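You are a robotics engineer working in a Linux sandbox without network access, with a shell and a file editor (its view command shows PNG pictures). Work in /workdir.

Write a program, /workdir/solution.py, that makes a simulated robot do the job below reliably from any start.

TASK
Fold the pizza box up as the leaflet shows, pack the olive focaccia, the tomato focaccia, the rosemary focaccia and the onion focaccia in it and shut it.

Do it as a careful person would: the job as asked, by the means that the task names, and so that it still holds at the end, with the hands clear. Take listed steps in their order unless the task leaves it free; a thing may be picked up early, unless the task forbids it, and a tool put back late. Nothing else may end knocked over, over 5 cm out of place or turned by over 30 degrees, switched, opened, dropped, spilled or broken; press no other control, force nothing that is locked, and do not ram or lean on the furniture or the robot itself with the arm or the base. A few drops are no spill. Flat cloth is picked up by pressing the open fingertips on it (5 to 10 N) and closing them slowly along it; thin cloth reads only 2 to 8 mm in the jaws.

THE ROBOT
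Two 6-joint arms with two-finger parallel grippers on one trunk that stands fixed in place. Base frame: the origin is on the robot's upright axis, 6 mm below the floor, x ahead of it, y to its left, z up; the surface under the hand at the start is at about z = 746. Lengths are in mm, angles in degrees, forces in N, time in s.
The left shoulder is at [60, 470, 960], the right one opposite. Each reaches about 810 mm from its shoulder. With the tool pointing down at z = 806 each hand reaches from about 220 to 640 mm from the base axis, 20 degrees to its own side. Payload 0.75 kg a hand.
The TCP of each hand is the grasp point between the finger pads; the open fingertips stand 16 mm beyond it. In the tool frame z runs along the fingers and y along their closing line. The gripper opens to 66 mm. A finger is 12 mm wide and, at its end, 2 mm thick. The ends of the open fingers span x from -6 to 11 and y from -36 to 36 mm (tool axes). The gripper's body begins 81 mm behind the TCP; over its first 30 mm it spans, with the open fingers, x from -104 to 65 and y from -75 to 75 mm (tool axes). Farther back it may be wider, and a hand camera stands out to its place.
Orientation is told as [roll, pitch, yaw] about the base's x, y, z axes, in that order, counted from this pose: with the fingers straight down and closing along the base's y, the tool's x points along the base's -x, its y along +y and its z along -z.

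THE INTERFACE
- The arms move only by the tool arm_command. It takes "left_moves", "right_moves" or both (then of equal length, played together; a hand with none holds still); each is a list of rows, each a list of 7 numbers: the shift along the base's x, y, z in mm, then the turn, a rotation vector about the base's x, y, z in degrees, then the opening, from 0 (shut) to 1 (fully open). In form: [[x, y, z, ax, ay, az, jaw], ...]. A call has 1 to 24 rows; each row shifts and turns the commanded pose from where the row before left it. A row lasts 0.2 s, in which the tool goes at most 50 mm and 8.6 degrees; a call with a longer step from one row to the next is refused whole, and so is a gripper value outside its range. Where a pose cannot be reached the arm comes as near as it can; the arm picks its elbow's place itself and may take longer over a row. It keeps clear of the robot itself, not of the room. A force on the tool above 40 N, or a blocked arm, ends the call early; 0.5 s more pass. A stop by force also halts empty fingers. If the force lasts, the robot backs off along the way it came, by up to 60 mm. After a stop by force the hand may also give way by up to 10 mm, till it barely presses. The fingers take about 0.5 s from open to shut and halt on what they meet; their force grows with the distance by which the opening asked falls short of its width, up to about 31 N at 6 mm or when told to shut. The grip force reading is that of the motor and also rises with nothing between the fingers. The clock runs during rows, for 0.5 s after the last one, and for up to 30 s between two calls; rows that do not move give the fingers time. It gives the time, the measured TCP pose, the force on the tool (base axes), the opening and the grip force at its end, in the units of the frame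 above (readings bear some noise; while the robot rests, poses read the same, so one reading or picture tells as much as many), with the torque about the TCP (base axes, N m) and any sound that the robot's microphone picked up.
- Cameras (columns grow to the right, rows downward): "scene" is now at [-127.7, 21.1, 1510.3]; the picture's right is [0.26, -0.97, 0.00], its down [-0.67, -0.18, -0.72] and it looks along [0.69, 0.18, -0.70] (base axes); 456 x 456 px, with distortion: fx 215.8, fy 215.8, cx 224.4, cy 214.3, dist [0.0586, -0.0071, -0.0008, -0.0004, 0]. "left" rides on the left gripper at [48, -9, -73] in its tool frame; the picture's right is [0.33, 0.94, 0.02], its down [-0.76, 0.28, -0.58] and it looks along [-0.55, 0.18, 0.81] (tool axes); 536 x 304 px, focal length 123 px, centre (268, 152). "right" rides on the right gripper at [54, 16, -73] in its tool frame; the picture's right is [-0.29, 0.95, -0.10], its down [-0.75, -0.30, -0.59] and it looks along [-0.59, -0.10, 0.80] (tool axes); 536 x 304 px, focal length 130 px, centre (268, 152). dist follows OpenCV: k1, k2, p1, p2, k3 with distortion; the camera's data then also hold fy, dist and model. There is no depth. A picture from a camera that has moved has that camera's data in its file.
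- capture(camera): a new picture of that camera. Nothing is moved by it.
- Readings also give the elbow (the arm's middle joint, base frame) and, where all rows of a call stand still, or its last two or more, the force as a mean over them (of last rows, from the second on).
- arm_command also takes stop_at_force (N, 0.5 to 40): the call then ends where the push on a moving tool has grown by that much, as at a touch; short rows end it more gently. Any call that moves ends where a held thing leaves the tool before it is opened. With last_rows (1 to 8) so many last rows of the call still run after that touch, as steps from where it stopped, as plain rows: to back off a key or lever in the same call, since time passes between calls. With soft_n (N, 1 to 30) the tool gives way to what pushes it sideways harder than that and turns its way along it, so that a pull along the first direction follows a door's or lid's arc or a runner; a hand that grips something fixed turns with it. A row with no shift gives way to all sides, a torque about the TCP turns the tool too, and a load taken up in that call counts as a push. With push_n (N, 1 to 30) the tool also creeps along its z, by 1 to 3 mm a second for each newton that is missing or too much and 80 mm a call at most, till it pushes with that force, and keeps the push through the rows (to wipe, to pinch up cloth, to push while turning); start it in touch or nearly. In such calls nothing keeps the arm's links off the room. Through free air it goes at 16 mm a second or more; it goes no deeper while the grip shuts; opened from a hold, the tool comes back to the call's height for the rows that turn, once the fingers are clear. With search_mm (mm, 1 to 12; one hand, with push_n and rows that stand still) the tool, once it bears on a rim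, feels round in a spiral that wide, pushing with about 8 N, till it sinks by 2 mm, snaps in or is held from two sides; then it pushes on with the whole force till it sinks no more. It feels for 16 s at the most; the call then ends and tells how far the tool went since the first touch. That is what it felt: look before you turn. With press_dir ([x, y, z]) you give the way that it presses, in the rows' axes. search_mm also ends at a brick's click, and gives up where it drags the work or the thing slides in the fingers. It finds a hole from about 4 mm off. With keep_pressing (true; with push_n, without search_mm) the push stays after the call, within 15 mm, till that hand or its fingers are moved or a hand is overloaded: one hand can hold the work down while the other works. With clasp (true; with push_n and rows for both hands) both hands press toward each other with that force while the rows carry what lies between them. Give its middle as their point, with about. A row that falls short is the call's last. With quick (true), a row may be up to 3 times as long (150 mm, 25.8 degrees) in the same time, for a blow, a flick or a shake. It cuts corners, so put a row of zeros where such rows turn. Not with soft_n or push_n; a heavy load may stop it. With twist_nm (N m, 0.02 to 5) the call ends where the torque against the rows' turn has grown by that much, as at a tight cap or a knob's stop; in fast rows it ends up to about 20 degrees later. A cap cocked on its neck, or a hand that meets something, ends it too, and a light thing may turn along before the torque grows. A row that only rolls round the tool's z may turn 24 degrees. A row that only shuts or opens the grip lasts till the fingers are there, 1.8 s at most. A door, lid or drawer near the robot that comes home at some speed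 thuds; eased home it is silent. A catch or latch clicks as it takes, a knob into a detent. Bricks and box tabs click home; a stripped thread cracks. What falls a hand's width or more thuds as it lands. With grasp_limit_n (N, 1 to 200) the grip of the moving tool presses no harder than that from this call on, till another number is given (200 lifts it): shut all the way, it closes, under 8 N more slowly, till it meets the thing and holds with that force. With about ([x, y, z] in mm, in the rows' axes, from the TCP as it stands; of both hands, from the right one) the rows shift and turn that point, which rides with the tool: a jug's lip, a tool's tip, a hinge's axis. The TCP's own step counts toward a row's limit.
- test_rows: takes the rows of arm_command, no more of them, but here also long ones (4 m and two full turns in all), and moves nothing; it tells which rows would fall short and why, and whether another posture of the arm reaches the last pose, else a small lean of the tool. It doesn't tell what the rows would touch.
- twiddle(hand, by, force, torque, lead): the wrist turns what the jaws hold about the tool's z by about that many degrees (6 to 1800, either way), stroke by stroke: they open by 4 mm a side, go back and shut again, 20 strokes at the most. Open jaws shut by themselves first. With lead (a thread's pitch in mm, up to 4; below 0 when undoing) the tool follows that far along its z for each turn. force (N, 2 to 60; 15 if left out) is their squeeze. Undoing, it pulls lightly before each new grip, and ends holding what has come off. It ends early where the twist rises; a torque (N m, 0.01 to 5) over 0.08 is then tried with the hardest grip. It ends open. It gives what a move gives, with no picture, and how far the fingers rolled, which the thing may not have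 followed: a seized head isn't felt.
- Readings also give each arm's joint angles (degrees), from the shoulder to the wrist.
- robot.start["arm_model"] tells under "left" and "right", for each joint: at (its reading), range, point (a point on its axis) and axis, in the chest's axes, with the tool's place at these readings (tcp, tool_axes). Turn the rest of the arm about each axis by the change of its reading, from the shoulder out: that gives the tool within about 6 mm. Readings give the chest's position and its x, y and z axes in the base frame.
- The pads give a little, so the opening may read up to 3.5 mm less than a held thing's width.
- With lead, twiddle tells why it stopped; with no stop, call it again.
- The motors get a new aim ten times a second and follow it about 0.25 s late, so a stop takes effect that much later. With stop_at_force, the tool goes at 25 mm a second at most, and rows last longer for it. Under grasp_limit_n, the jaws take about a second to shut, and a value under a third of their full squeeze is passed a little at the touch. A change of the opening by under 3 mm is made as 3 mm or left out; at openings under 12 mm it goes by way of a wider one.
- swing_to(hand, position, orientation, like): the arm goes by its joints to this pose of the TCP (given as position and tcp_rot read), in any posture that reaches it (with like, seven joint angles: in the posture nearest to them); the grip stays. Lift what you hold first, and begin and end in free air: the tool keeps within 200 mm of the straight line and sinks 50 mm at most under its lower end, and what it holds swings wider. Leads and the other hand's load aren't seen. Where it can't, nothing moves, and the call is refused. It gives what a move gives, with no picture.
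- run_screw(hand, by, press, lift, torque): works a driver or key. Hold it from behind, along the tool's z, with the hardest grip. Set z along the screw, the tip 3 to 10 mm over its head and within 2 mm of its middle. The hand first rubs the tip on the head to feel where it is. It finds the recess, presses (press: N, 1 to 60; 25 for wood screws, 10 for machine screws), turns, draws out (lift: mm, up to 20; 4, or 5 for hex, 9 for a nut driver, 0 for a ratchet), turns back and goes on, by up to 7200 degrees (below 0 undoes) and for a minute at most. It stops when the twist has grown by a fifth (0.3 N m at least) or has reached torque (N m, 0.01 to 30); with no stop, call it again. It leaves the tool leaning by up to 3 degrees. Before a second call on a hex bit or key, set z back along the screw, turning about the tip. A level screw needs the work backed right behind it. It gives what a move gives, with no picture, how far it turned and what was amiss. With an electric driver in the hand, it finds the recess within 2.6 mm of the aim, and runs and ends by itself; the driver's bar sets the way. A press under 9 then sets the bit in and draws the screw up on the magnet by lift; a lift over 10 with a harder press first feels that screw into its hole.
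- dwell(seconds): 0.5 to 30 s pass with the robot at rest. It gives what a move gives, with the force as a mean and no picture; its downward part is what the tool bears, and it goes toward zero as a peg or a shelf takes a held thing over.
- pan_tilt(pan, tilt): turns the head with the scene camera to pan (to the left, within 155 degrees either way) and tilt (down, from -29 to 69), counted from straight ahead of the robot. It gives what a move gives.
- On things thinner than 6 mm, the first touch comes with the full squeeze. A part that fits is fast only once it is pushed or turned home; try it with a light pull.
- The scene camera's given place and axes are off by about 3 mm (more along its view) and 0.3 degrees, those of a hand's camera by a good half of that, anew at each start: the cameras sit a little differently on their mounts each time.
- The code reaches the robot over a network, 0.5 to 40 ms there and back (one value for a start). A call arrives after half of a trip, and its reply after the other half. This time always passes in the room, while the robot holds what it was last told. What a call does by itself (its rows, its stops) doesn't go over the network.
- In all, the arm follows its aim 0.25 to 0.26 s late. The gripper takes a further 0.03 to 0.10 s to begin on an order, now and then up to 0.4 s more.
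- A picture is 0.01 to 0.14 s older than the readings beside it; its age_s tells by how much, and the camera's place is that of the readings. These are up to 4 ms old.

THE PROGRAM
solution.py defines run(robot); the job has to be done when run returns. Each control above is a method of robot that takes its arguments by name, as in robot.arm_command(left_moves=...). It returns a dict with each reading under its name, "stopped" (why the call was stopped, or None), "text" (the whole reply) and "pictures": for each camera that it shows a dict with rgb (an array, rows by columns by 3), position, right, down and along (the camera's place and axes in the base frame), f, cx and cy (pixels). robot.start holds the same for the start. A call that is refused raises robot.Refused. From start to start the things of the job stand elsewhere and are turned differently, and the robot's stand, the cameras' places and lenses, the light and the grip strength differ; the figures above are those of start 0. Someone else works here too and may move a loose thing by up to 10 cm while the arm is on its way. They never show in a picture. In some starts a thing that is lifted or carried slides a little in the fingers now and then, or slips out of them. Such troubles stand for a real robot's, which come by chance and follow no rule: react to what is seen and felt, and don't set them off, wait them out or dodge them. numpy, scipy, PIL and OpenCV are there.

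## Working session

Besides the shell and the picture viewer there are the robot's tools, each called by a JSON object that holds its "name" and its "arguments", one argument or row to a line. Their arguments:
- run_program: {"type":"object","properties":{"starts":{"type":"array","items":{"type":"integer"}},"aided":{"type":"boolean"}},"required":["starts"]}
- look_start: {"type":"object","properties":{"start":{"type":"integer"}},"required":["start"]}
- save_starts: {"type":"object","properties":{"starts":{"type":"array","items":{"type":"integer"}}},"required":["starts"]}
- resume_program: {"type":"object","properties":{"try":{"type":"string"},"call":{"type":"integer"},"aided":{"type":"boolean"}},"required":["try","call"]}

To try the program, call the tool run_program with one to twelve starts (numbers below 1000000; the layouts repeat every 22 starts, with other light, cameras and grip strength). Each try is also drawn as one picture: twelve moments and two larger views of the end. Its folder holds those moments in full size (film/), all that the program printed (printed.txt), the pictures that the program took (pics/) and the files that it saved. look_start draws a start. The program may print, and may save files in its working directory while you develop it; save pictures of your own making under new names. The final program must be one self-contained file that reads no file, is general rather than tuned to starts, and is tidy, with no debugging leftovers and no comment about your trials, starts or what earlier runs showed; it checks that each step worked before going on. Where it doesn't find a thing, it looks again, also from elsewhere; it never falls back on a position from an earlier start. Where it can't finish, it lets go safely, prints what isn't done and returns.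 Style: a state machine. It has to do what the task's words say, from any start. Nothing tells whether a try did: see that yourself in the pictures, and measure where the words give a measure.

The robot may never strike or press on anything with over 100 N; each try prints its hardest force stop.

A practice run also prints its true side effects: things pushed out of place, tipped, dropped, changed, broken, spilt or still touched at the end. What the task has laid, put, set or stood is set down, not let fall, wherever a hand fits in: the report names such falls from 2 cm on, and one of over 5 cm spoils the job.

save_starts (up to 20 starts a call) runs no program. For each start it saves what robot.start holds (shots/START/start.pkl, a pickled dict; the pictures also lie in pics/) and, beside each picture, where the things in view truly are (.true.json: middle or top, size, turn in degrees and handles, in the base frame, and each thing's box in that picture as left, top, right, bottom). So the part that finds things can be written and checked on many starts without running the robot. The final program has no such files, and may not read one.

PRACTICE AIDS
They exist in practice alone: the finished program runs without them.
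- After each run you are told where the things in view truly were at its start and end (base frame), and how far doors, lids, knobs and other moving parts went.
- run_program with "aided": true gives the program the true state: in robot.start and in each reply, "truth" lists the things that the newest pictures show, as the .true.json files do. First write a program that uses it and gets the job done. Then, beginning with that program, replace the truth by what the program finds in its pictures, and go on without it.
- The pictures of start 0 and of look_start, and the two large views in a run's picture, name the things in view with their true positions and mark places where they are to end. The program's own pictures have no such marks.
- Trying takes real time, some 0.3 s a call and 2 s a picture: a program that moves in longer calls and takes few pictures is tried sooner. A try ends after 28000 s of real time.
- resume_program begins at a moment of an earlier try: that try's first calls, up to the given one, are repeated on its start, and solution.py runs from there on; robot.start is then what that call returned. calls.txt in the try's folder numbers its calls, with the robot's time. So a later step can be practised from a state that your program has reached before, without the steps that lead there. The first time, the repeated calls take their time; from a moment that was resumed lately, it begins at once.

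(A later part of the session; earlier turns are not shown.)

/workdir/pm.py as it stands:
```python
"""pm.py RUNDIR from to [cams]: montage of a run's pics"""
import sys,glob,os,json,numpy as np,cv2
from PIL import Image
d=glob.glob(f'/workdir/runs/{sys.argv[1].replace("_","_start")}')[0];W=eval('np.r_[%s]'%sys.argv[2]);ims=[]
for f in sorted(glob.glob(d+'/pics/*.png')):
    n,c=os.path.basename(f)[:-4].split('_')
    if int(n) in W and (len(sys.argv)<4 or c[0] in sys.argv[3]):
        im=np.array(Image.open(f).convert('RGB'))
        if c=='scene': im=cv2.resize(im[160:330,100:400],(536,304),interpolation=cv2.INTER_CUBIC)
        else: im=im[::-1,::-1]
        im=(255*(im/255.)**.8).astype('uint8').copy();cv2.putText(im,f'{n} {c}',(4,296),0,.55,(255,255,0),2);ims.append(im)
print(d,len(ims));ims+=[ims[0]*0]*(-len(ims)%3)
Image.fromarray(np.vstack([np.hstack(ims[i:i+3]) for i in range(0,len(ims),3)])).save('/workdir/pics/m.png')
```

View /workdir/pics/m.png

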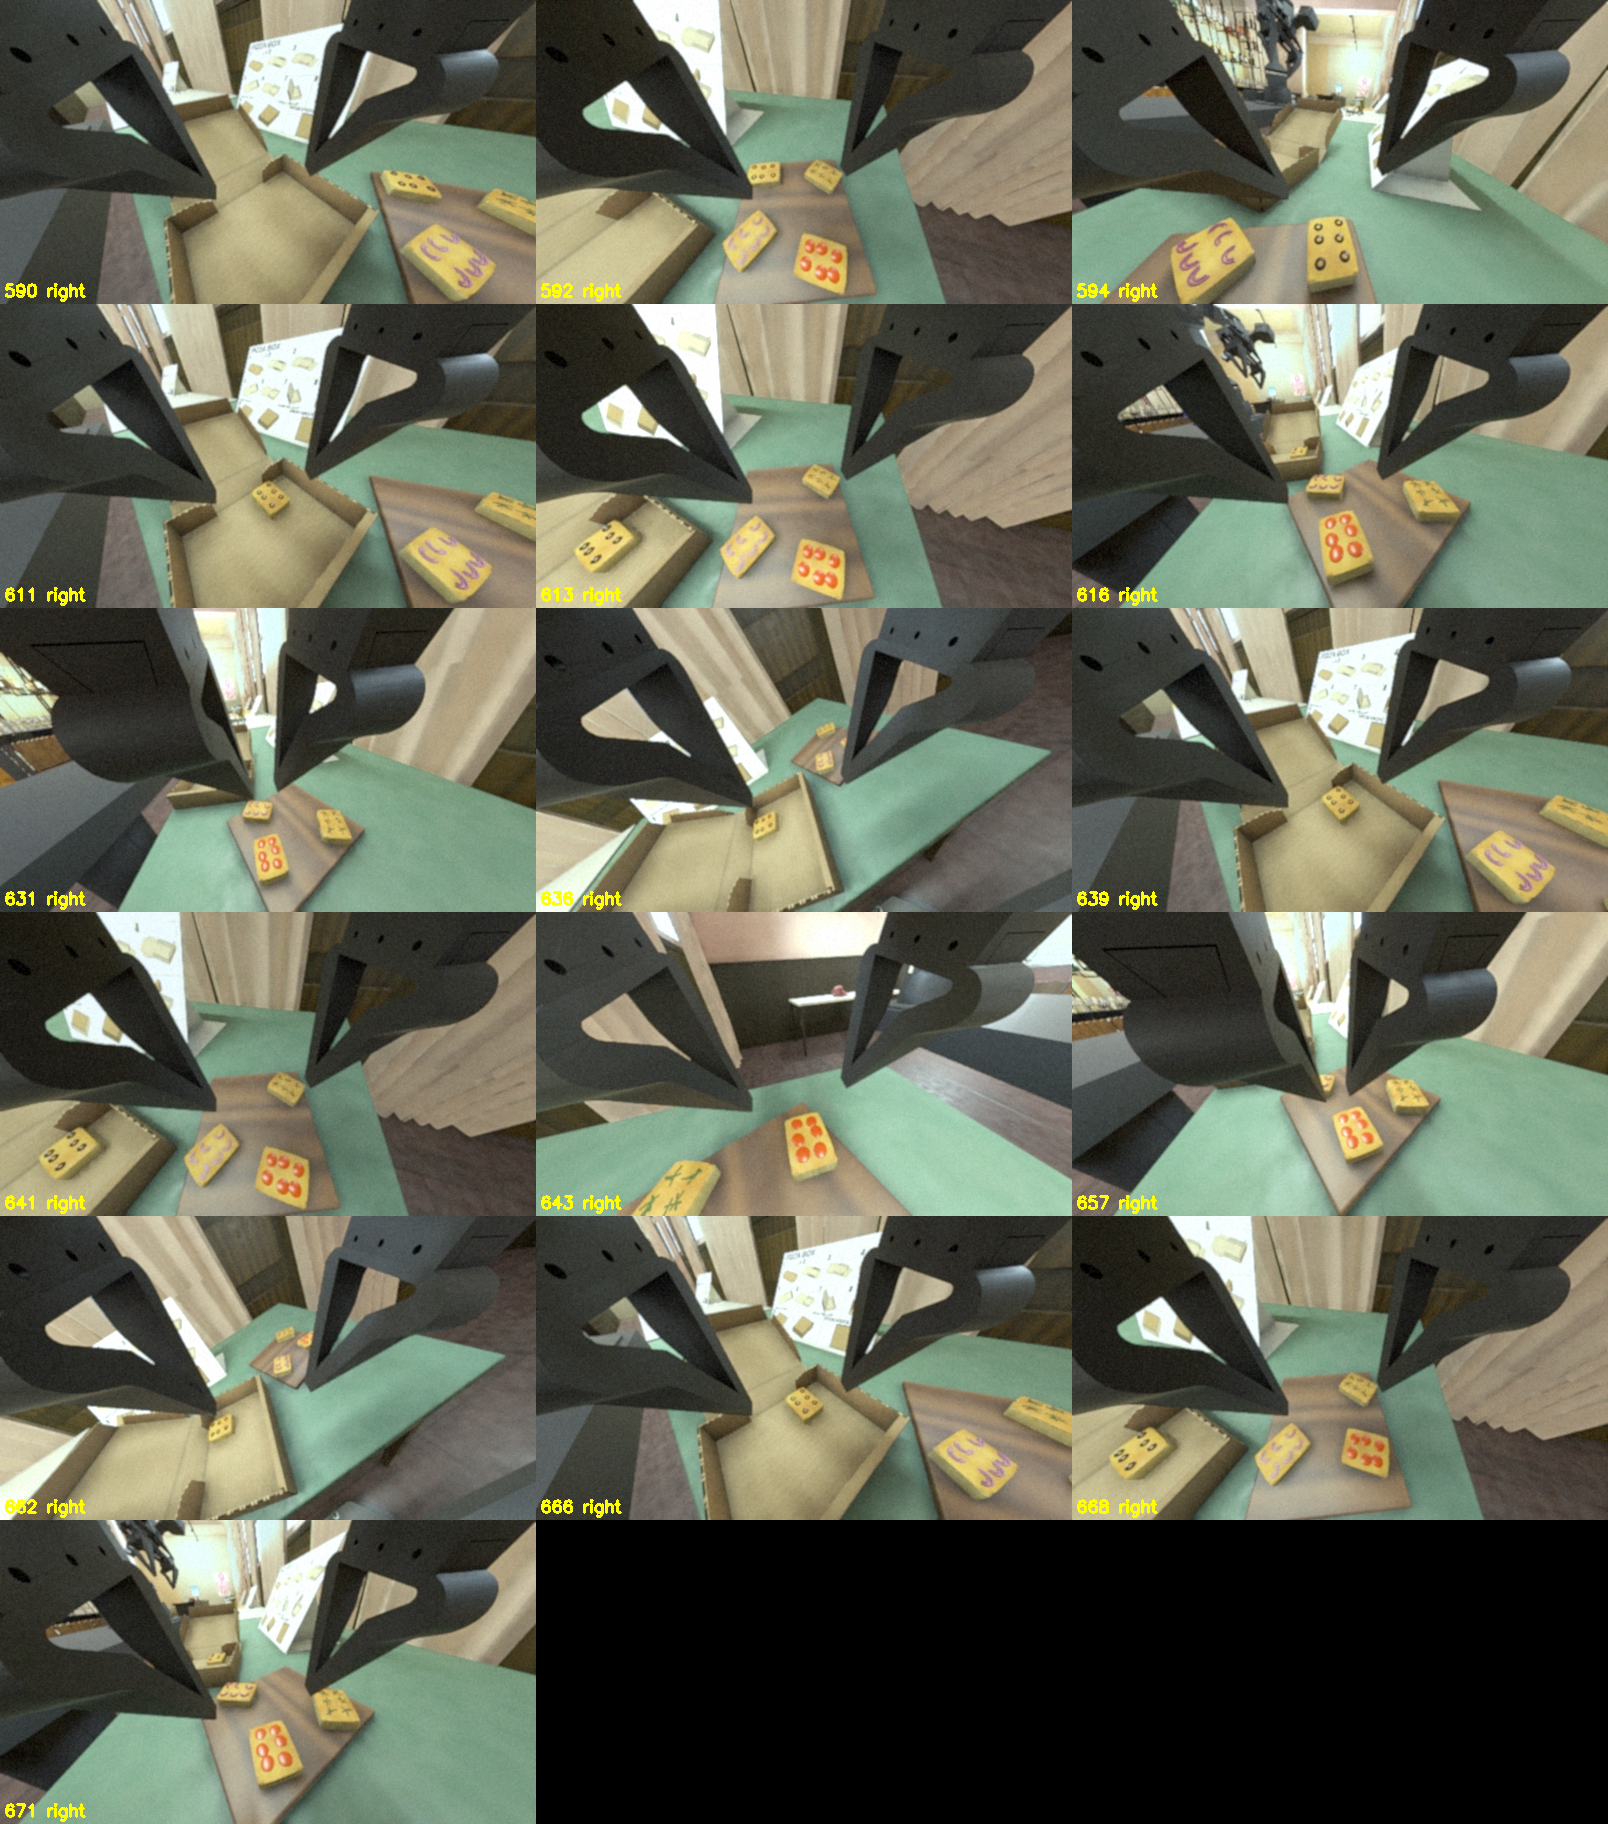

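```bash
cd /workdir; cat > peek.py <<'E'
def run(robot):
    s = robot.start
    print({k: v for k, v in s.items() if k.startswith("right_") and "elbow" not in k or k in ("stopped", "t") or "sound" in k or "heard" in k})
    robot.capture(camera="right")
    r = robot.capture(camera="scene")
    print([(t["name"], t["centre"], t.get("yaw"), t.get("tilt"), t.get("size")) for t in r.get("truth", []) if "focaccia" in t["name"]])
E
cp peek.py solution.py
```

```text
(no output)
```

{"name": "resume_program", "arguments": {
  "try": "092_start111",
  "call": 578,
  "aided": true
}}

```text
start 111: the program ran to its end; ended at 1245 s after 2 calls; force stops 0; side effects: tomato focaccia is still touched; picture: runs/093_start111/film.png
truly, at the start (base frame, mm): pizza box middle [329.0, 178.0, 740.0], turned -3.0 degrees; olive focaccia middle [541.0, -69.0, 762.0], turned 117.0 degrees; pizza box inside top [329.0, 180.0, 742.0], turned -3.0 degrees; tomato focaccia middle [457.0, -201.0, 762.0], turned 95.0 degrees; rosemary focaccia middle [576.0, -173.0, 762.0], turned 74.0 degrees; onion focaccia middle [447.0, -108.0, 762.0], turned -21.0 degrees; serving board middle [504.0, -144.0, 745.0], turned -65.0 degrees; pizza box inner wall middle [320.0, 19.0, 740.0], turned to -0.0 degrees (shut 90.0, open 0.0); pizza box wall top middle [321.0, 45.0, 740.0], turned to -0.0 degrees (shut 90.0, open 0.0); pizza box right front ear middle [448.0, 64.0, 740.0], turned to -0.0 degrees (shut 90.0, open 0.0); pizza box front wall middle [323.0, 73.0, 740.0], turned to -0.0 degrees (shut 90.0, open 0.0); pizza box left front ear middle [197.0, 78.0, 740.0], turned to -0.0 degrees (shut 90.0, open 0.0); pizza box left side middle [203.0, 185.0, 740.0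], turned to 0.0 degrees (shut 90.0, open 0.0); pizza box back wall middle [334.0, 284.0, 740.0], turned to -0.0 degrees (shut 90.0, open 0.0); pizza box left back ear middle [209.0, 290.0, 740.0], turned to 0.0 degrees (shut 90.0, open 0.0); pizza box right side middle [454.0, 171.0, 740.0], turned to 0.0 degrees (shut 90.0, open 0.0)
truly, at the end (base frame, mm): pizza box middle [339.0, 45.0, 740.0], turned -5.0 degrees; olive focaccia middle [379.0, 83.0, 753.0], turned 86.0 degrees; pizza box inside top [339.0, 47.0, 742.0], turned -5.0 degrees; tomato focaccia middle [455.0, -201.0, 762.0], turned 94.0 degrees; rosemary focaccia middle [576.0, -173.0, 762.0], turned 74.0 degrees; onion focaccia middle [447.0, -108.0, 762.0], turned -21.0 degrees; serving board middle [504.0, -144.0, 745.0], turned -65.0 degrees; pizza box left lid wing middle [261.0, 234.0, 823.0], turned to 100.1 degrees (shut 90.0, open 0.0); pizza box lid flap middle [361.0, 293.0, 866.0], turned to 69.4 degrees (shut 90.0, open 0.0); pizza box right front ear middle [404.0, -39.0, 765.0], turned to 89.6 degrees (shut 90.0, open 0.0); pizza box lid middle [355.0, 232.0, 806.0], turned to -0.2 degrees (shut 90.0, open 0.0); pizza box front wall middle [331.0, -36.0, 764.0], turned to 89.4 degrees (shut 90.0, open 0.0); pizza box wall top middle [332.0, -33.0, 788.0], turned to 87.5 degrees (shut 90.0, open 0.0); pizza box inner wall middle [332.0, -29.0, 765.0], turned to 91.6 degrees (shut 90.0, open 0.0); pizza box left back ear middle [271.0, 129.0, 765.0], turned to 92.8 degrees (shut 90.0, open 0.0); pizza box right lid wing middle [449.0, 217.0, 823.0], turned to 98.4 degrees (shut 90.0, open 0.0)
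truly, parts that move: pizza box inner wall turns from 90 (shut) to 0 (open) degrees: -0 at the start, -0 to 109.8 on the way, 91.6 at the end; pizza box wall top turns from 90 (shut) to 0 (open) degrees: -0 at the start, -0 to 121.3 on the way, 87.5 at the end; pizza box right front ear turns from 90 (shut) to 0 (open) degrees: -0 at the start, -11.1 to 150.7 on the way, 89.6 at the end; pizza box front wall turns from 90 (shut) to 0 (open) degrees: -0 at the start, -0 to 90.6 on the way, 89.4 at the end; pizza box left front ear turns from 90 (shut) to 0 (open) degrees: -0 at the start, -28.1 to 151 on the way, 89.6 at the end; pizza box left side turns from 90 (shut) to 0 (open) degrees: 0 at the start, 0 to 148.5 on the way, 89.1 at the end; pizza box back wall turns from 90 (shut) to 0 (open) degrees: -0 at the start, -1.4 to 90.6 on the way, 32.1 at the end; pizza box left back ear turns from 90 (shut) to 0 (open) degrees: 0 at the start, -28.4 to 161.2 on the way, 92.8 at the end
{'stopped': None, 't': 1245.2, 'right_position': [457.9, -216.2, 772.1], 'right_tcp_rot': [2.0, -25.8, 92.7], 'right_force': [-1.9, 0.2, 1.5], 'right_mean force': [-0.5, -0.7, 1.18], 'right_torque': [-0.06, -0.05, -0.06], 'right_grip_width': 38.1, 'right_grip_force': 4.9, 'right_joint angles': [22.3, 37.2, 0.0, 97.6, 36.9, 44.4, -97.6]}
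[('olive focaccia', [379.0, 83.0, 753.0], 86.0, 0, [56.0, 43.0, 22.0]), ('tomato focaccia', [455.0, -201.0, 762.0], 94.0, 0, [56.0, 43.0, 22.0]), ('rosemary focaccia', [576.0, -173.0, 762.0], 74.0, 0, [56.0, 43.0, 22.0]), ('onion focaccia', [447.0, -108.0, 762.0], -21.0, 0, [56.0, 43.0, 22.0])]
```

{"name": "resume_program", "arguments": {
  "try": "092_start111",
  "call": 579,
  "aided": true
}}

```text
start 111: the program ran to its end; ended at 1247 s after 2 calls; force stops 0; side effects: tomato focaccia is still touched; picture: runs/094_start111/film.png
truly, at the start (base frame, mm): pizza box middle [329.0, 178.0, 740.0], turned -3.0 degrees; olive focaccia middle [541.0, -69.0, 762.0], turned 117.0 degrees; pizza box inside top [329.0, 180.0, 742.0], turned -3.0 degrees; tomato focaccia middle [457.0, -201.0, 762.0], turned 95.0 degrees; rosemary focaccia middle [576.0, -173.0, 762.0], turned 74.0 degrees; onion focaccia middle [447.0, -108.0, 762.0], turned -21.0 degrees; serving board middle [504.0, -144.0, 745.0], turned -65.0 degrees; pizza box inner wall middle [320.0, 19.0, 740.0], turned to -0.0 degrees (shut 90.0, open 0.0); pizza box wall top middle [321.0, 45.0, 740.0], turned to -0.0 degrees (shut 90.0, open 0.0); pizza box right front ear middle [448.0, 64.0, 740.0], turned to -0.0 degrees (shut 90.0, open 0.0); pizza box front wall middle [323.0, 73.0, 740.0], turned to -0.0 degrees (shut 90.0, open 0.0); pizza box left front ear middle [197.0, 78.0, 740.0], turned to -0.0 degrees (shut 90.0, open 0.0); pizza box left side middle [203.0, 185.0, 740.0], turned to 0.0 degrees (shut 90.0, open 0.0); pizza box back wall middle [334.0, 284.0, 740.0], turned to -0.0 degrees (shut 90.0, open 0.0); pizza box left back ear middle [209.0,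 290.0, 740.0], turned to 0.0 degrees (shut 90.0, open 0.0); pizza box right side middle [454.0, 171.0, 740.0], turned to 0.0 degrees (shut 90.0, open 0.0)
truly, at the end (base frame, mm): pizza box middle [339.0, 45.0, 740.0], turned -5.0 degrees; olive focaccia middle [379.0, 83.0, 753.0], turned 86.0 degrees; pizza box inside top [339.0, 47.0, 742.0], turned -5.0 degrees; tomato focaccia middle [456.0, -200.0, 834.0], turned 94.0 degrees; rosemary focaccia middle [576.0, -173.0, 762.0], turned 74.0 degrees; onion focaccia middle [447.0, -108.0, 762.0], turned -21.0 degrees; serving board middle [504.0, -144.0, 745.0], turned -65.0 degrees; pizza box left lid wing middle [261.0, 234.0, 823.0], turned to 100.1 degrees (shut 90.0, open 0.0); pizza box lid flap middle [361.0, 293.0, 866.0], turned to 69.4 degrees (shut 90.0, open 0.0); pizza box lid middle [355.0, 232.0, 806.0], turned to -0.2 degrees (shut 90.0, open 0.0); pizza box wall top middle [332.0, -33.0, 788.0], turned to 87.5 degrees (shut 90.0, open 0.0); pizza box left back ear middle [271.0, 129.0, 765.0], turned to 92.8 degrees (shut 90.0, open 0.0); pizza box front wall middle [331.0, -36.0, 764.0], turned to 89.4 degrees (shut 90.0, open 0.0); pizza box right lid wing middle [449.0, 217.0, 823.0], turned to 98.4 degrees (shut 90.0, open 0.0); pizza box inner wall middle [332.0, -29.0, 765.0], turned to 91.6 degrees (shut 90.0, open 0.0); pizza box back wall middle [348.0, 147.0, 753.0], turned to 32.1 degrees (shut 90.0, open 0.0)
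truly, parts that move: pizza box inner wall turns from 90 (shut) to 0 (open) degrees: -0 at the start, -0 to 91.6 on the way, 91.6 at the end; pizza box wall top turns from 90 (shut) to 0 (open) degrees: -0 at the start, -0 to 87.5 on the way, 87.5 at the end; pizza box right front ear turns from 90 (shut) to 0 (open) degrees: -0 at the start, -0 to -0 on the way, -0 at the end; pizza box front wall turns from 90 (shut) to 0 (open) degrees: -0 at the start, -0 to 89.4 on the way, 89.4 at the end; pizza box left front ear turns from 90 (shut) to 0 (open) degrees: -0 at the start, -0 to -0 on the way, -0 at the end; pizza box left side turns from 90 (shut) to 0 (open) degrees: 0 at the start, 0 to 0 on the way, 0 at the end; pizza box back wall turns from 90 (shut) to 0 (open) degrees: -0 at the start, -0 to 32.1 on the way, 32.1 at the end; pizza box left back ear turns from 90 (shut) to 0 (open) degrees: 0 at the start, 0 to 92.8 on the way, 92.8 at the end
{'stopped': None, 't': 1246.9, 'right_position': [459.0, -216.1, 843.7], 'right_tcp_rot': [2.0, -25.7, 92.8], 'right_force': [-1.2, -0.1, -1.9], 'right_torque': [0.0, -0.01, 0.01], 'right_grip_width': 38.1, 'right_grip_force': 5.6, 'right_joint angles': [22.3, 28.8, 0.0, 95.9, 31.8, 52.8, -90.0]}
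[('olive focaccia', [379.0, 83.0, 753.0], 86.0, 0, [56.0, 43.0, 22.0]), ('tomato focaccia', [456.0, -200.0, 834.0], 94.0, 0, [56.0, 43.0, 22.0]), ('rosemary focaccia', [576.0, -173.0, 762.0], 74.0, 0, [56.0, 43.0, 22.0]), ('onion focaccia', [447.0, -108.0, 762.0], -21.0, 0, [56.0, 43.0, 22.0])]
```

{"name": "resume_program", "arguments": {
  "try": "092_start111",
  "call": 607,
  "aided": true
}}

```text
start 111: the program ran to its end; ended at 1312 s after 2 calls; force stops 0; side effects: tomato focaccia broken; focaccia board is still touched; tomato focaccia was dropped, not set down; picture: runs/095_start111/film.png
truly, at the start (base frame, mm): pizza box middle [329.0, 178.0, 740.0], turned -3.0 degrees; olive focaccia middle [541.0, -69.0, 762.0], turned 117.0 degrees; pizza box inside top [329.0, 180.0, 742.0], turned -3.0 degrees; tomato focaccia middle [457.0, -201.0, 762.0], turned 95.0 degrees; rosemary focaccia middle [576.0, -173.0, 762.0], turned 74.0 degrees; onion focaccia middle [447.0, -108.0, 762.0], turned -21.0 degrees; serving board middle [504.0, -144.0, 745.0], turned -65.0 degrees; pizza box inner wall middle [320.0, 19.0, 740.0], turned to -0.0 degrees (shut 90.0, open 0.0); pizza box wall top middle [321.0, 45.0, 740.0], turned to -0.0 degrees (shut 90.0, open 0.0); pizza box right front ear middle [448.0, 64.0, 740.0], turned to -0.0 degrees (shut 90.0, open 0.0); pizza box front wall middle [323.0, 73.0, 740.0], turned to -0.0 degrees (shut 90.0, open 0.0); pizza box left front ear middle [197.0, 78.0, 740.0], turned to -0.0 degrees (shut 90.0, open 0.0); pizza box left side middle [203.0, 185.0, 740.0], turned to 0.0 degrees (shut 90.0, open 0.0); pizza box back wall middle [334.0, 284.0, 740.0], turned to -0.0 degrees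 (shut 90.0, open 0.0); pizza box left back ear middle [209.0, 290.0, 740.0], turned to 0.0 degrees (shut 90.0, open 0.0); pizza box right side middle [454.0, 171.0, 740.0], turned to 0.0 degrees (shut 90.0, open 0.0)
truly, at the end (base frame, mm): pizza box middle [339.0, 45.0, 740.0], turned -5.0 degrees; olive focaccia middle [379.0, 83.0, 753.0], turned 86.0 degrees; pizza box inside top [339.0, 47.0, 742.0], turned -5.0 degrees; tomato focaccia middle [523.0, -176.0, 762.0], turned 92.0 degrees; rosemary focaccia middle [576.0, -172.0, 762.0], turned 73.0 degrees; onion focaccia middle [446.0, -108.0, 762.0], turned -21.0 degrees; serving board middle [504.0, -144.0, 745.0], turned -65.0 degrees; pizza box left lid wing middle [261.0, 234.0, 823.0], turned to 100.1 degrees (shut 90.0, open 0.0); pizza box lid flap middle [361.0, 293.0, 866.0], turned to 69.4 degrees (shut 90.0, open 0.0); pizza box lid middle [355.0, 232.0, 806.0], turned to -0.2 degrees (shut 90.0, open 0.0); pizza box front wall middle [331.0, -36.0, 764.0], turned to 89.4 degrees (shut 90.0, open 0.0); pizza box wall top middle [332.0, -33.0, 788.0], turned to 87.5 degrees (shut 90.0, open 0.0); pizza box inner wall middle [332.0, -29.0, 765.0], turned to 91.6 degrees (shut 90.0, open 0.0); pizza box left back ear middle [271.0, 129.0, 765.0], turned to 92.8 degrees (shut 90.0, open 0.0); pizza box right lid wing middle [449.0, 217.0, 823.0], turned to 98.4 degrees (shut 90.0, open 0.0); pizza box back wall middle [348.0, 147.0, 753.0], turned to 32.1 degrees (shut 90.0, open 0.0)
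truly, parts that move: pizza box inner wall turns from 90 (shut) to 0 (open) degrees: -0 at the start, -0 to 91.6 on the way, 91.6 at the end; pizza box wall top turns from 90 (shut) to 0 (open) degrees: -0 at the start, -0 to 87.5 on the way, 87.5 at the end; pizza box right front ear turns from 90 (shut) to 0 (open) degrees: -0 at the start, -0 to -0 on the way, -0 at the end; pizza box front wall turns from 90 (shut) to 0 (open) degrees: -0 at the start, -0 to 89.4 on the way, 89.4 at the end; pizza box left front ear turns from 90 (shut) to 0 (open) degrees: -0 at the start, -0 to -0 on the way, -0 at the end; pizza box left side turns from 90 (shut) to 0 (open) degrees: 0 at the start, 0 to 89.1 on the way, 89.1 at the end; pizza box back wall turns from 90 (shut) to 0 (open) degrees: -0 at the start, -0 to 32.1 on the way, 32.1 at the end; pizza box left back ear turns from 90 (shut) to 0 (open) degrees: 0 at the start, 0 to 92.8 on the way, 92.8 at the end
{'stopped': None, 't': 1311.9, 'right_position': [460.4, -209.1, 770.9], 'right_tcp_rot': [1.7, -20.7, 91.1], 'right_force': [-1.9, -0.6, 15.0], 'right_mean force': [-1.04, -1.74, 14.91], 'right_torque': [-0.12, -0.2, -0.03], 'right_grip_width': 58.3, 'right_grip_force': 2.1, 'right_joint angles': [25.0, 37.6, 0.0, 95.3, 28.8, 43.9, -86.8]}
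[('olive focaccia', [379.0, 83.0, 753.0], 86.0, 0, [56.0, 43.0, 22.0]), ('tomato focaccia', [523.0, -176.0, 762.0], 92.0, 0, [56.0, 43.0, 22.0]), ('rosemary focaccia', [576.0, -172.0, 762.0], 73.0, 0, [56.0, 43.0, 22.0]), ('onion focaccia', [446.0, -108.0, 762.0], -21.0, 0, [56.0, 43.0, 22.0])]
```

{"name": "resume_program", "arguments": {
  "try": "092_start114",
  "call": 593,
  "aided": true
}}

```text
start 114: the program ran to its end; ended at 1210 s after 2 calls; force stops 0; side effects: the hand isn't clear of tomato focaccia; picture: runs/096_start114/film.png
truly, at the start (base frame, mm): pizza box middle [447.0, 168.0, 746.0], turned -11.0 degrees; olive focaccia middle [276.0, -319.0, 766.0], turned 147.0 degrees; pizza box inside top [448.0, 169.0, 747.0], turned -11.0 degrees; tomato focaccia middle [362.0, -325.0, 766.0], turned 167.0 degrees; rosemary focaccia middle [384.0, -241.0, 766.0], turned 145.0 degrees; onion focaccia middle [286.0, -219.0, 766.0], turned 100.0 degrees; serving board middle [335.0, -274.0, 750.0], turned -4.0 degrees; pizza box inner wall middle [416.0, 11.0, 746.0], turned to -0.0 degrees (shut 90.0, open 0.0); pizza box wall top middle [421.0, 37.0, 746.0], turned to -0.0 degrees (shut 90.0, open 0.0); pizza box left front ear middle [303.0, 87.0, 746.0], turned to -0.0 degrees (shut 90.0, open 0.0); pizza box front wall middle [426.0, 64.0, 746.0], turned to -0.0 degrees (shut 90.0, open 0.0); pizza box left side middle [324.0, 193.0, 746.0], turned to 0.0 degrees (shut 90.0, open 0.0); pizza box right front ear middle [549.0, 37.0, 746.0], turned to -0.0 degrees (shut 90.0, open 0.0); pizza box right side middle [571.0, 143.0, 746.0], turned to 0.0 degrees (shut 90.0, open 0.0); pizza box left back ear middle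 [345.0, 296.0, 746.0], turned to 0.0 degrees (shut 90.0, open 0.0); pizza box back wall middle [468.0, 271.0, 746.0], turned to -0.0 degrees (shut 90.0, open 0.0)
truly, at the end (base frame, mm): pizza box middle [408.0, 13.0, 746.0], turned -17.0 degrees; olive focaccia middle [454.0, 39.0, 757.0], turned 72.0 degrees; pizza box inside top [409.0, 14.0, 747.0], turned -17.0 degrees; tomato focaccia middle [301.0, -314.0, 766.0], turned 166.0 degrees; rosemary focaccia middle [384.0, -241.0, 766.0], turned 145.0 degrees; onion focaccia middle [286.0, -219.0, 766.0], turned 100.0 degrees; serving board middle [335.0, -274.0, 750.0], turned -4.0 degrees; pizza box left lid wing middle [374.0, 216.0, 824.0], turned to 101.1 degrees (shut 90.0, open 0.0); pizza box lid flap middle [484.0, 256.0, 863.0], turned to 69.3 degrees (shut 90.0, open 0.0); pizza box lid middle [465.0, 194.0, 807.0], turned to -0.5 degrees (shut 90.0, open 0.0); pizza box left back ear middle [359.0, 106.0, 770.0], turned to 97.0 degrees (shut 90.0, open 0.0); pizza box right lid wing middle [553.0, 161.0, 824.0], turned to 99.7 degrees (shut 90.0, open 0.0); pizza box back wall middle [439.0, 111.0, 758.0], turned to 29.4 degrees (shut 90.0, open 0.0); pizza box front wall middle [384.0, -66.0, 770.0], turned to 89.4 degrees (shut 90.0, open 0.0); pizza box right front ear middle [454.0, -84.0, 771.0], turned to 89.6 degrees (shut 90.0, open 0.0); pizza box wall top middle [385.0, -62.0, 794.0], turned to 87.1 degrees (shut 90.0, open 0.0)
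truly, parts that move: pizza box inner wall turns from 90 (shut) to 0 (open) degrees: -0 at the start, -0 to 108.2 on the way, 92.1 at the end; pizza box wall top turns from 90 (shut) to 0 (open) degrees: -0 at the start, -0 to 118.5 on the way, 87.1 at the end; pizza box left front ear turns from 90 (shut) to 0 (open) degrees: -0 at the start, -24.8 to 150.5 on the way, 89.6 at the end; pizza box front wall turns from 90 (shut) to 0 (open) degrees: -0 at the start, -0 to 91.9 on the way, 89.4 at the end; pizza box left side turns from 90 (shut) to 0 (open) degrees: 0 at the start, 0 to 147.1 on the way, 89 at the end; pizza box right front ear turns from 90 (shut) to 0 (open) degrees: -0 at the start, -13 to 144.8 on the way, 89.6 at the end; pizza box right side turns from 90 (shut) to 0 (open) degrees: 0 at the start, 0 to 142.4 on the way, 89 at the end; pizza box left back ear turns from 90 (shut) to 0 (open) degrees: 0 at the start, -25.1 to 167.8 on the way, 97 at the end
{'stopped': None, 't': 1210.0, 'right_position': [349.3, -320.6, 779.3], 'right_tcp_rot': [-1.7, -25.8, -10.4], 'right_force': [1.6, 1.5, -1.3], 'right_mean force': [1.22, 0.92, -0.76], 'right_torque': [-0.02, 0.03, 0.0], 'right_grip_width': 0.0, 'right_grip_force': 7.7, 'right_joint angles': [39.8, 16.2, 0.0, 139.0, -67.5, 22.4, 113.5]}
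[('olive focaccia', [454.0, 39.0, 757.0], 72.0, 0, [61.0, 46.0, 20.0]), ('tomato focaccia', [301.0, -314.0, 766.0], 166.0, 0, [61.0, 46.0, 20.0]), ('rosemary focaccia', [384.0, -241.0, 766.0], 145.0, 0, [61.0, 46.0, 20.0]), ('onion focaccia', [286.0, -219.0, 766.0], 100.0, 0, [61.0, 46.0, 20.0])]
```

{"name": "resume_program", "arguments": {
  "try": "092_start114",
  "call": 670,
  "aided": true
}}

```text
start 114: the program ran to its end; ended at 1390 s after 2 calls; force stops 0; side effects: onion focaccia broken; onion focaccia is still touched; picture: runs/097_start114/film.png
truly, at the start (base frame, mm): pizza box middle [447.0, 168.0, 746.0], turned -11.0 degrees; olive focaccia middle [276.0, -319.0, 766.0], turned 147.0 degrees; pizza box inside top [448.0, 169.0, 747.0], turned -11.0 degrees; tomato focaccia middle [362.0, -325.0, 766.0], turned 167.0 degrees; rosemary focaccia middle [384.0, -241.0, 766.0], turned 145.0 degrees; onion focaccia middle [286.0, -219.0, 766.0], turned 100.0 degrees; serving board middle [335.0, -274.0, 750.0], turned -4.0 degrees; pizza box inner wall middle [416.0, 11.0, 746.0], turned to -0.0 degrees (shut 90.0, open 0.0); pizza box wall top middle [421.0, 37.0, 746.0], turned to -0.0 degrees (shut 90.0, open 0.0); pizza box left front ear middle [303.0, 87.0, 746.0], turned to -0.0 degrees (shut 90.0, open 0.0); pizza box front wall middle [426.0, 64.0, 746.0], turned to -0.0 degrees (shut 90.0, open 0.0); pizza box left side middle [324.0, 193.0, 746.0], turned to 0.0 degrees (shut 90.0, open 0.0); pizza box right front ear middle [549.0, 37.0, 746.0], turned to -0.0 degrees (shut 90.0, open 0.0); pizza box right side middle [571.0, 143.0, 746.0], turned to 0.0 degrees (shut 90.0, open 0.0); pizza box left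 back ear middle [345.0, 296.0, 746.0], turned to 0.0 degrees (shut 90.0, open 0.0); pizza box back wall middle [468.0, 271.0, 746.0], turned to -0.0 degrees (shut 90.0, open 0.0)
truly, at the end (base frame, mm): pizza box middle [408.0, 13.0, 746.0], turned -17.0 degrees; olive focaccia middle [454.0, 39.0, 757.0], turned 72.0 degrees; pizza box inside top [409.0, 14.0, 747.0], turned -17.0 degrees; tomato focaccia middle [384.0, 62.0, 757.0], turned 72.0 degrees; rosemary focaccia middle [433.0, -26.0, 757.0], turned -109.0 degrees; onion focaccia middle [289.0, -208.0, 761.0], turned 100.0 degrees; serving board middle [335.0, -272.0, 750.0], turned -5.0 degrees; pizza box left lid wing middle [374.0, 216.0, 824.0], turned to 101.1 degrees (shut 90.0, open 0.0); pizza box front wall middle [384.0, -66.0, 770.0], turned to 89.4 degrees (shut 90.0, open 0.0); pizza box lid flap middle [484.0, 256.0, 863.0], turned to 69.3 degrees (shut 90.0, open 0.0); pizza box wall top middle [385.0, -62.0, 794.0], turned to 87.1 degrees (shut 90.0, open 0.0); pizza box inner wall middle [386.0, -59.0, 771.0], turned to 92.1 degrees (shut 90.0, open 0.0); pizza box lid middle [465.0, 194.0, 807.0], turned to -0.5 degrees (shut 90.0, open 0.0); pizza box left back ear middle [359.0, 107.0, 770.0], turned to 94.5 degrees (shut 90.0, open 0.0); pizza box left side middle [311.0, 43.0, 770.0], turned to 89.0 degrees (shut 90.0, open 0.0); pizza box right lid wing middle [553.0, 161.0, 824.0], turned to 99.7 degrees (shut 90.0, open 0.0)
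truly, parts that move: pizza box inner wall turns from 90 (shut) to 0 (open) degrees: -0 at the start, -0 to 92.1 on the way, 92.1 at the end; pizza box wall top turns from 90 (shut) to 0 (open) degrees: -0 at the start, -0 to 87.1 on the way, 87.1 at the end; pizza box left front ear turns from 90 (shut) to 0 (open) degrees: -0 at the start, -0 to -0 on the way, -0 at the end; pizza box front wall turns from 90 (shut) to 0 (open) degrees: -0 at the start, -0 to 89.4 on the way, 89.4 at the end; pizza box left side turns from 90 (shut) to 0 (open) degrees: 0 at the start, 0 to 89 on the way, 89 at the end; pizza box right front ear turns from 90 (shut) to 0 (open) degrees: -0 at the start, -0 to -0 on the way, -0 at the end; pizza box right side turns from 90 (shut) to 0 (open) degrees: 0 at the start, 0 to 89 on the way, 89 at the end; pizza box left back ear turns from 90 (shut) to 0 (open) degrees: 0 at the start, 0 to 97 on the way, 94.5 at the end
{'stopped': None, 't': 1390.2, 'right_position': [288.9, -194.2, 782.6], 'right_tcp_rot': [0.7, -9.6, -161.6], 'right_force': [-0.6, -5.4, 33.8], 'right_mean force': [-0.92, -6.25, 34.61], 'right_torque': [-0.6, -0.28, -0.04], 'right_grip_width': 30.8, 'right_grip_force': 2.1, 'right_joint angles': [48.0, 26.4, 0.0, 111.5, 5.3, 50.9, -154.1]}
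[('olive focaccia', [454.0, 39.0, 757.0], 72.0, 0, [61.0, 46.0, 20.0]), ('tomato focaccia', [384.0, 62.0, 757.0], 72.0, 0, [61.0, 46.0, 20.0]), ('rosemary focaccia', [433.0, -26.0, 757.0], -109.0, 0, [61.0, 46.0, 20.0]), ('onion focaccia', [289.0, -208.0, 761.0], 100.0, 0, [61.0, 46.0, 20.0])]
```

{"name": "resume_program", "arguments": {
  "try": "092_start114",
  "call": 671,
  "aided": true
}}

```text
start 114: the program ran to its end; ended at 1391 s after 2 calls; force stops 0; side effects: onion focaccia broken; onion focaccia is still touched; picture: runs/098_start114/film.png
truly, at the start (base frame, mm): pizza box middle [447.0, 168.0, 746.0], turned -11.0 degrees; olive focaccia middle [276.0, -319.0, 766.0], turned 147.0 degrees; pizza box inside top [448.0, 169.0, 747.0], turned -11.0 degrees; tomato focaccia middle [362.0, -325.0, 766.0], turned 167.0 degrees; rosemary focaccia middle [384.0, -241.0, 766.0], turned 145.0 degrees; onion focaccia middle [286.0, -219.0, 766.0], turned 100.0 degrees; serving board middle [335.0, -274.0, 750.0], turned -4.0 degrees; pizza box inner wall middle [416.0, 11.0, 746.0], turned to -0.0 degrees (shut 90.0, open 0.0); pizza box wall top middle [421.0, 37.0, 746.0], turned to -0.0 degrees (shut 90.0, open 0.0); pizza box left front ear middle [303.0, 87.0, 746.0], turned to -0.0 degrees (shut 90.0, open 0.0); pizza box front wall middle [426.0, 64.0, 746.0], turned to -0.0 degrees (shut 90.0, open 0.0); pizza box left side middle [324.0, 193.0, 746.0], turned to 0.0 degrees (shut 90.0, open 0.0); pizza box right front ear middle [549.0, 37.0, 746.0], turned to -0.0 degrees (shut 90.0, open 0.0); pizza box right side middle [571.0, 143.0, 746.0], turned to 0.0 degrees (shut 90.0, open 0.0); pizza box left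 back ear middle [345.0, 296.0, 746.0], turned to 0.0 degrees (shut 90.0, open 0.0); pizza box back wall middle [468.0, 271.0, 746.0], turned to -0.0 degrees (shut 90.0, open 0.0)
truly, at the end (base frame, mm): pizza box middle [408.0, 13.0, 746.0], turned -17.0 degrees; olive focaccia middle [454.0, 39.0, 757.0], turned 72.0 degrees; pizza box inside top [409.0, 14.0, 747.0], turned -17.0 degrees; tomato focaccia middle [384.0, 62.0, 757.0], turned 72.0 degrees; rosemary focaccia middle [433.0, -26.0, 757.0], turned -109.0 degrees; onion focaccia middle [290.0, -195.0, 762.0], turned 100.0 degrees; serving board middle [336.0, -268.0, 750.0], turned -5.0 degrees; pizza box left lid wing middle [374.0, 216.0, 824.0], turned to 101.1 degrees (shut 90.0, open 0.0); pizza box front wall middle [384.0, -66.0, 770.0], turned to 89.4 degrees (shut 90.0, open 0.0); pizza box wall top middle [385.0, -62.0, 794.0], turned to 87.1 degrees (shut 90.0, open 0.0); pizza box lid flap middle [484.0, 256.0, 863.0], turned to 69.3 degrees (shut 90.0, open 0.0); pizza box inner wall middle [386.0, -59.0, 771.0], turned to 92.1 degrees (shut 90.0, open 0.0); pizza box lid middle [465.0, 194.0, 807.0], turned to -0.5 degrees (shut 90.0, open 0.0); pizza box left back ear middle [359.0, 107.0, 770.0], turned to 94.5 degrees (shut 90.0, open 0.0); pizza box left side middle [311.0, 43.0, 770.0], turned to 89.0 degrees (shut 90.0, open 0.0); pizza box right lid wing middle [553.0, 161.0, 824.0], turned to 99.7 degrees (shut 90.0, open 0.0)
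truly, parts that move: pizza box inner wall turns from 90 (shut) to 0 (open) degrees: -0 at the start, -0 to 92.1 on the way, 92.1 at the end; pizza box wall top turns from 90 (shut) to 0 (open) degrees: -0 at the start, -0 to 87.1 on the way, 87.1 at the end; pizza box left front ear turns from 90 (shut) to 0 (open) degrees: -0 at the start, -0 to -0 on the way, -0 at the end; pizza box front wall turns from 90 (shut) to 0 (open) degrees: -0 at the start, -0 to 89.4 on the way, 89.4 at the end; pizza box left side turns from 90 (shut) to 0 (open) degrees: 0 at the start, 0 to 89 on the way, 89 at the end; pizza box right front ear turns from 90 (shut) to 0 (open) degrees: -0 at the start, -0 to -0 on the way, -0 at the end; pizza box right side turns from 90 (shut) to 0 (open) degrees: 0 at the start, 0 to 0 on the way, 0 at the end; pizza box left back ear turns from 90 (shut) to 0 (open) degrees: 0 at the start, 0 to 94.5 on the way, 94.5 at the end
{'stopped': None, 't': 1391.4, 'right_position': [292.2, -193.4, 783.5], 'right_tcp_rot': [0.3, -8.9, -161.4], 'right_force': [-1.4, -2.3, 14.1], 'right_torque': [-0.06, 0.0, -0.03], 'right_grip_width': 0.0, 'right_grip_force': 17.8, 'right_joint angles': [47.7, 26.3, 0.0, 111.4, 5.3, 50.3, -154.6]}
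[('olive focaccia', [454.0, 39.0, 757.0], 72.0, 0, [61.0, 46.0, 20.0]), ('tomato focaccia', [384.0, 62.0, 757.0], 72.0, 0, [61.0, 46.0, 20.0]), ('rosemary focaccia', [433.0, -26.0, 757.0], -109.0, 0, [61.0, 46.0, 20.0]), ('onion focaccia', [290.0, -195.0, 762.0], 100.0, 0, [61.0, 46.0, 20.0])]
```

{"name": "resume_program", "arguments": {
  "try": "092_start118",
  "call": 603,
  "aided": true
}}

```text
start 118: the program ran to its end; ended at 1209 s after 2 calls; force stops 0; side effects: none; picture: runs/099_start118/film.png
truly, at the start (base frame, mm): pizza box middle [287.0, 71.0, 738.0], turned -10.0 degrees; olive focaccia middle [463.0, -203.0, 759.0], turned 144.0 degrees; pizza box inside top [287.0, 72.0, 740.0], turned -10.0 degrees; tomato focaccia middle [510.0, -279.0, 759.0], turned -14.0 degrees; rosemary focaccia middle [401.0, -312.0, 759.0], turned 91.0 degrees; onion focaccia middle [384.0, -228.0, 759.0], turned 156.0 degrees; serving board middle [439.0, -249.0, 743.0], turned -63.0 degrees; pizza box front wall middle [269.0, -34.0, 738.0], turned to -0.0 degrees (shut 90.0, open 0.0); pizza box wall top middle [264.0, -61.0, 738.0], turned to -0.0 degrees (shut 90.0, open 0.0); pizza box inner wall middle [260.0, -87.0, 738.0], turned to -0.0 degrees (shut 90.0, open 0.0); pizza box right front ear middle [392.0, -57.0, 738.0], turned to -0.0 degrees (shut 90.0, open 0.0); pizza box right side middle [411.0, 49.0, 738.0], turned to 0.0 degrees (shut 90.0, open 0.0); pizza box left side middle [163.0, 92.0, 738.0], turned to 0.0 degrees (shut 90.0, open 0.0); pizza box back wall middle [305.0, 175.0, 738.0], turned to -0.0 degrees (shut 90.0, open 0.0); pizza box right back ear middle [429.0, 153.0, 738.0], turned to 0.0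 degrees (shut 90.0, open 0.0); pizza box left back ear middle [181.0, 196.0, 738.0], turned to 0.0 degrees (shut 90.0, open 0.0)
truly, at the end (base frame, mm): pizza box middle [382.0, 2.0, 738.0], turned 0.0 degrees; olive focaccia middle [421.0, 43.0, 750.0], turned -90.0 degrees; pizza box inside top [382.0, 4.0, 740.0], turned 0.0 degrees; tomato focaccia middle [348.0, 41.0, 750.0], turned 90.0 degrees; rosemary focaccia middle [421.0, -29.0, 750.0], turned -90.0 degrees; onion focaccia middle [443.0, -242.0, 759.0], turned 158.0 degrees; serving board middle [439.0, -249.0, 743.0], turned -63.0 degrees; pizza box front wall middle [381.0, -80.0, 763.0], turned to 89.4 degrees (shut 90.0, open 0.0); pizza box wall top middle [381.0, -76.0, 787.0], turned to 87.3 degrees (shut 90.0, open 0.0); pizza box inner wall middle [381.0, -72.0, 763.0], turned to 91.9 degrees (shut 90.0, open 0.0); pizza box right front ear middle [454.0, -76.0, 763.0], turned to 89.6 degrees (shut 90.0, open 0.0); pizza box lid flap middle [382.0, 248.0, 867.0], turned to 69.4 degrees (shut 90.0, open 0.0); pizza box right side middle [483.0, 2.0, 763.0], turned to 89.1 degrees (shut 90.0, open 0.0); pizza box left side middle [281.0, 2.0, 763.0], turned to 91.5 degrees (shut 90.0, open 0.0); pizza box left lid wing middle [288.0, 181.0, 823.0], turned to 100.9 degrees (shut 90.0, open 0.0); pizza box lid middle [382.0, 189.0, 806.0], turned to -0.3 degrees (shut 90.0, open 0.0)
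truly, parts that move: pizza box front wall turns from 90 (shut) to 0 (open) degrees: -0 at the start, -0 to 91.3 on the way, 89.4 at the end; pizza box wall top turns from 90 (shut) to 0 (open) degrees: -0 at the start, -0 to 120.8 on the way, 87.3 at the end; pizza box inner wall turns from 90 (shut) to 0 (open) degrees: -0 at the start, -0 to 109.7 on the way, 91.9 at the end; pizza box right front ear turns from 90 (shut) to 0 (open) degrees: -0 at the start, -18 to 149.8 on the way, 89.6 at the end; pizza box right side turns from 90 (shut) to 0 (open) degrees: 0 at the start, 0 to 144.5 on the way, 89.1 at the end; pizza box left side turns from 90 (shut) to 0 (open) degrees: 0 at the start, 0 to 145.7 on the way, 91.5 at the end; pizza box back wall turns from 90 (shut) to 0 (open) degrees: -0 at the start, -1.4 to 90.6 on the way, 33.2 at the end; pizza box right back ear turns from 90 (shut) to 0 (open) degrees: 0 at the start, -18.3 to 158.8 on the way, 90.9 at the end
{'stopped': None, 't': 1209.2, 'right_position': [384.0, -227.4, 771.0], 'right_tcp_rot': [1.1, 3.1, -22.4], 'right_force': [-1.4, -0.6, 0.2], 'right_mean force': [-0.22, -0.81, 0.89], 'right_torque': [0.01, 0.02, -0.07], 'right_grip_width': 0.4, 'right_grip_force': 0.0, 'right_joint angles': [35.2, 30.2, 0.0, 106.7, 4.7, 43.9, 54.1]}
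[('olive focaccia', [421.0, 43.0, 750.0], -90.0, 0, [57.0, 43.0, 21.0]), ('tomato focaccia', [348.0, 41.0, 750.0], 90.0, 0, [57.0, 43.0, 21.0]), ('rosemary focaccia', [421.0, -29.0, 750.0], -90.0, 0, [57.0, 43.0, 21.0]), ('onion focaccia', [443.0, -242.0, 759.0], 158.0, 0, [57.0, 43.0, 21.0])]
```

```bash
cd /workdir; ls runs/092_start114/pics | grep right.png | tail -32 | tr '\n' ' '; echo;  ls runs/092_start118/pics | grep right.png | tail -14 | tr '\n' ' '; python3 pm.py 092_114 610:640,680:720 r
```

```text
508_right.png 515_right.png 518_right.png 601_right.png 604_right.png 606_right.png 608_right.png 624_right.png 626_right.png 628_right.png 642_right.png 647_right.png 650_right.png 652_right.png 655_right.png 675_right.png 677_right.png 680_right.png 694_right.png 696_right.png 698_right.png 702_right.png 706_right.png 721_right.png 727_right.png 731_right.png 733_right.png 736_right.png 752_right.png 756_right.png 761_right.png 798_right.png 
614_right.png 616_right.png 636_right.png 638_right.png 640_right.png 651_right.png 656_right.png 659_right.png 661_right.png 663_right.png 684_right.png 688_right.png 693_right.png 729_right.png /workdir/runs/092_start114 9
```

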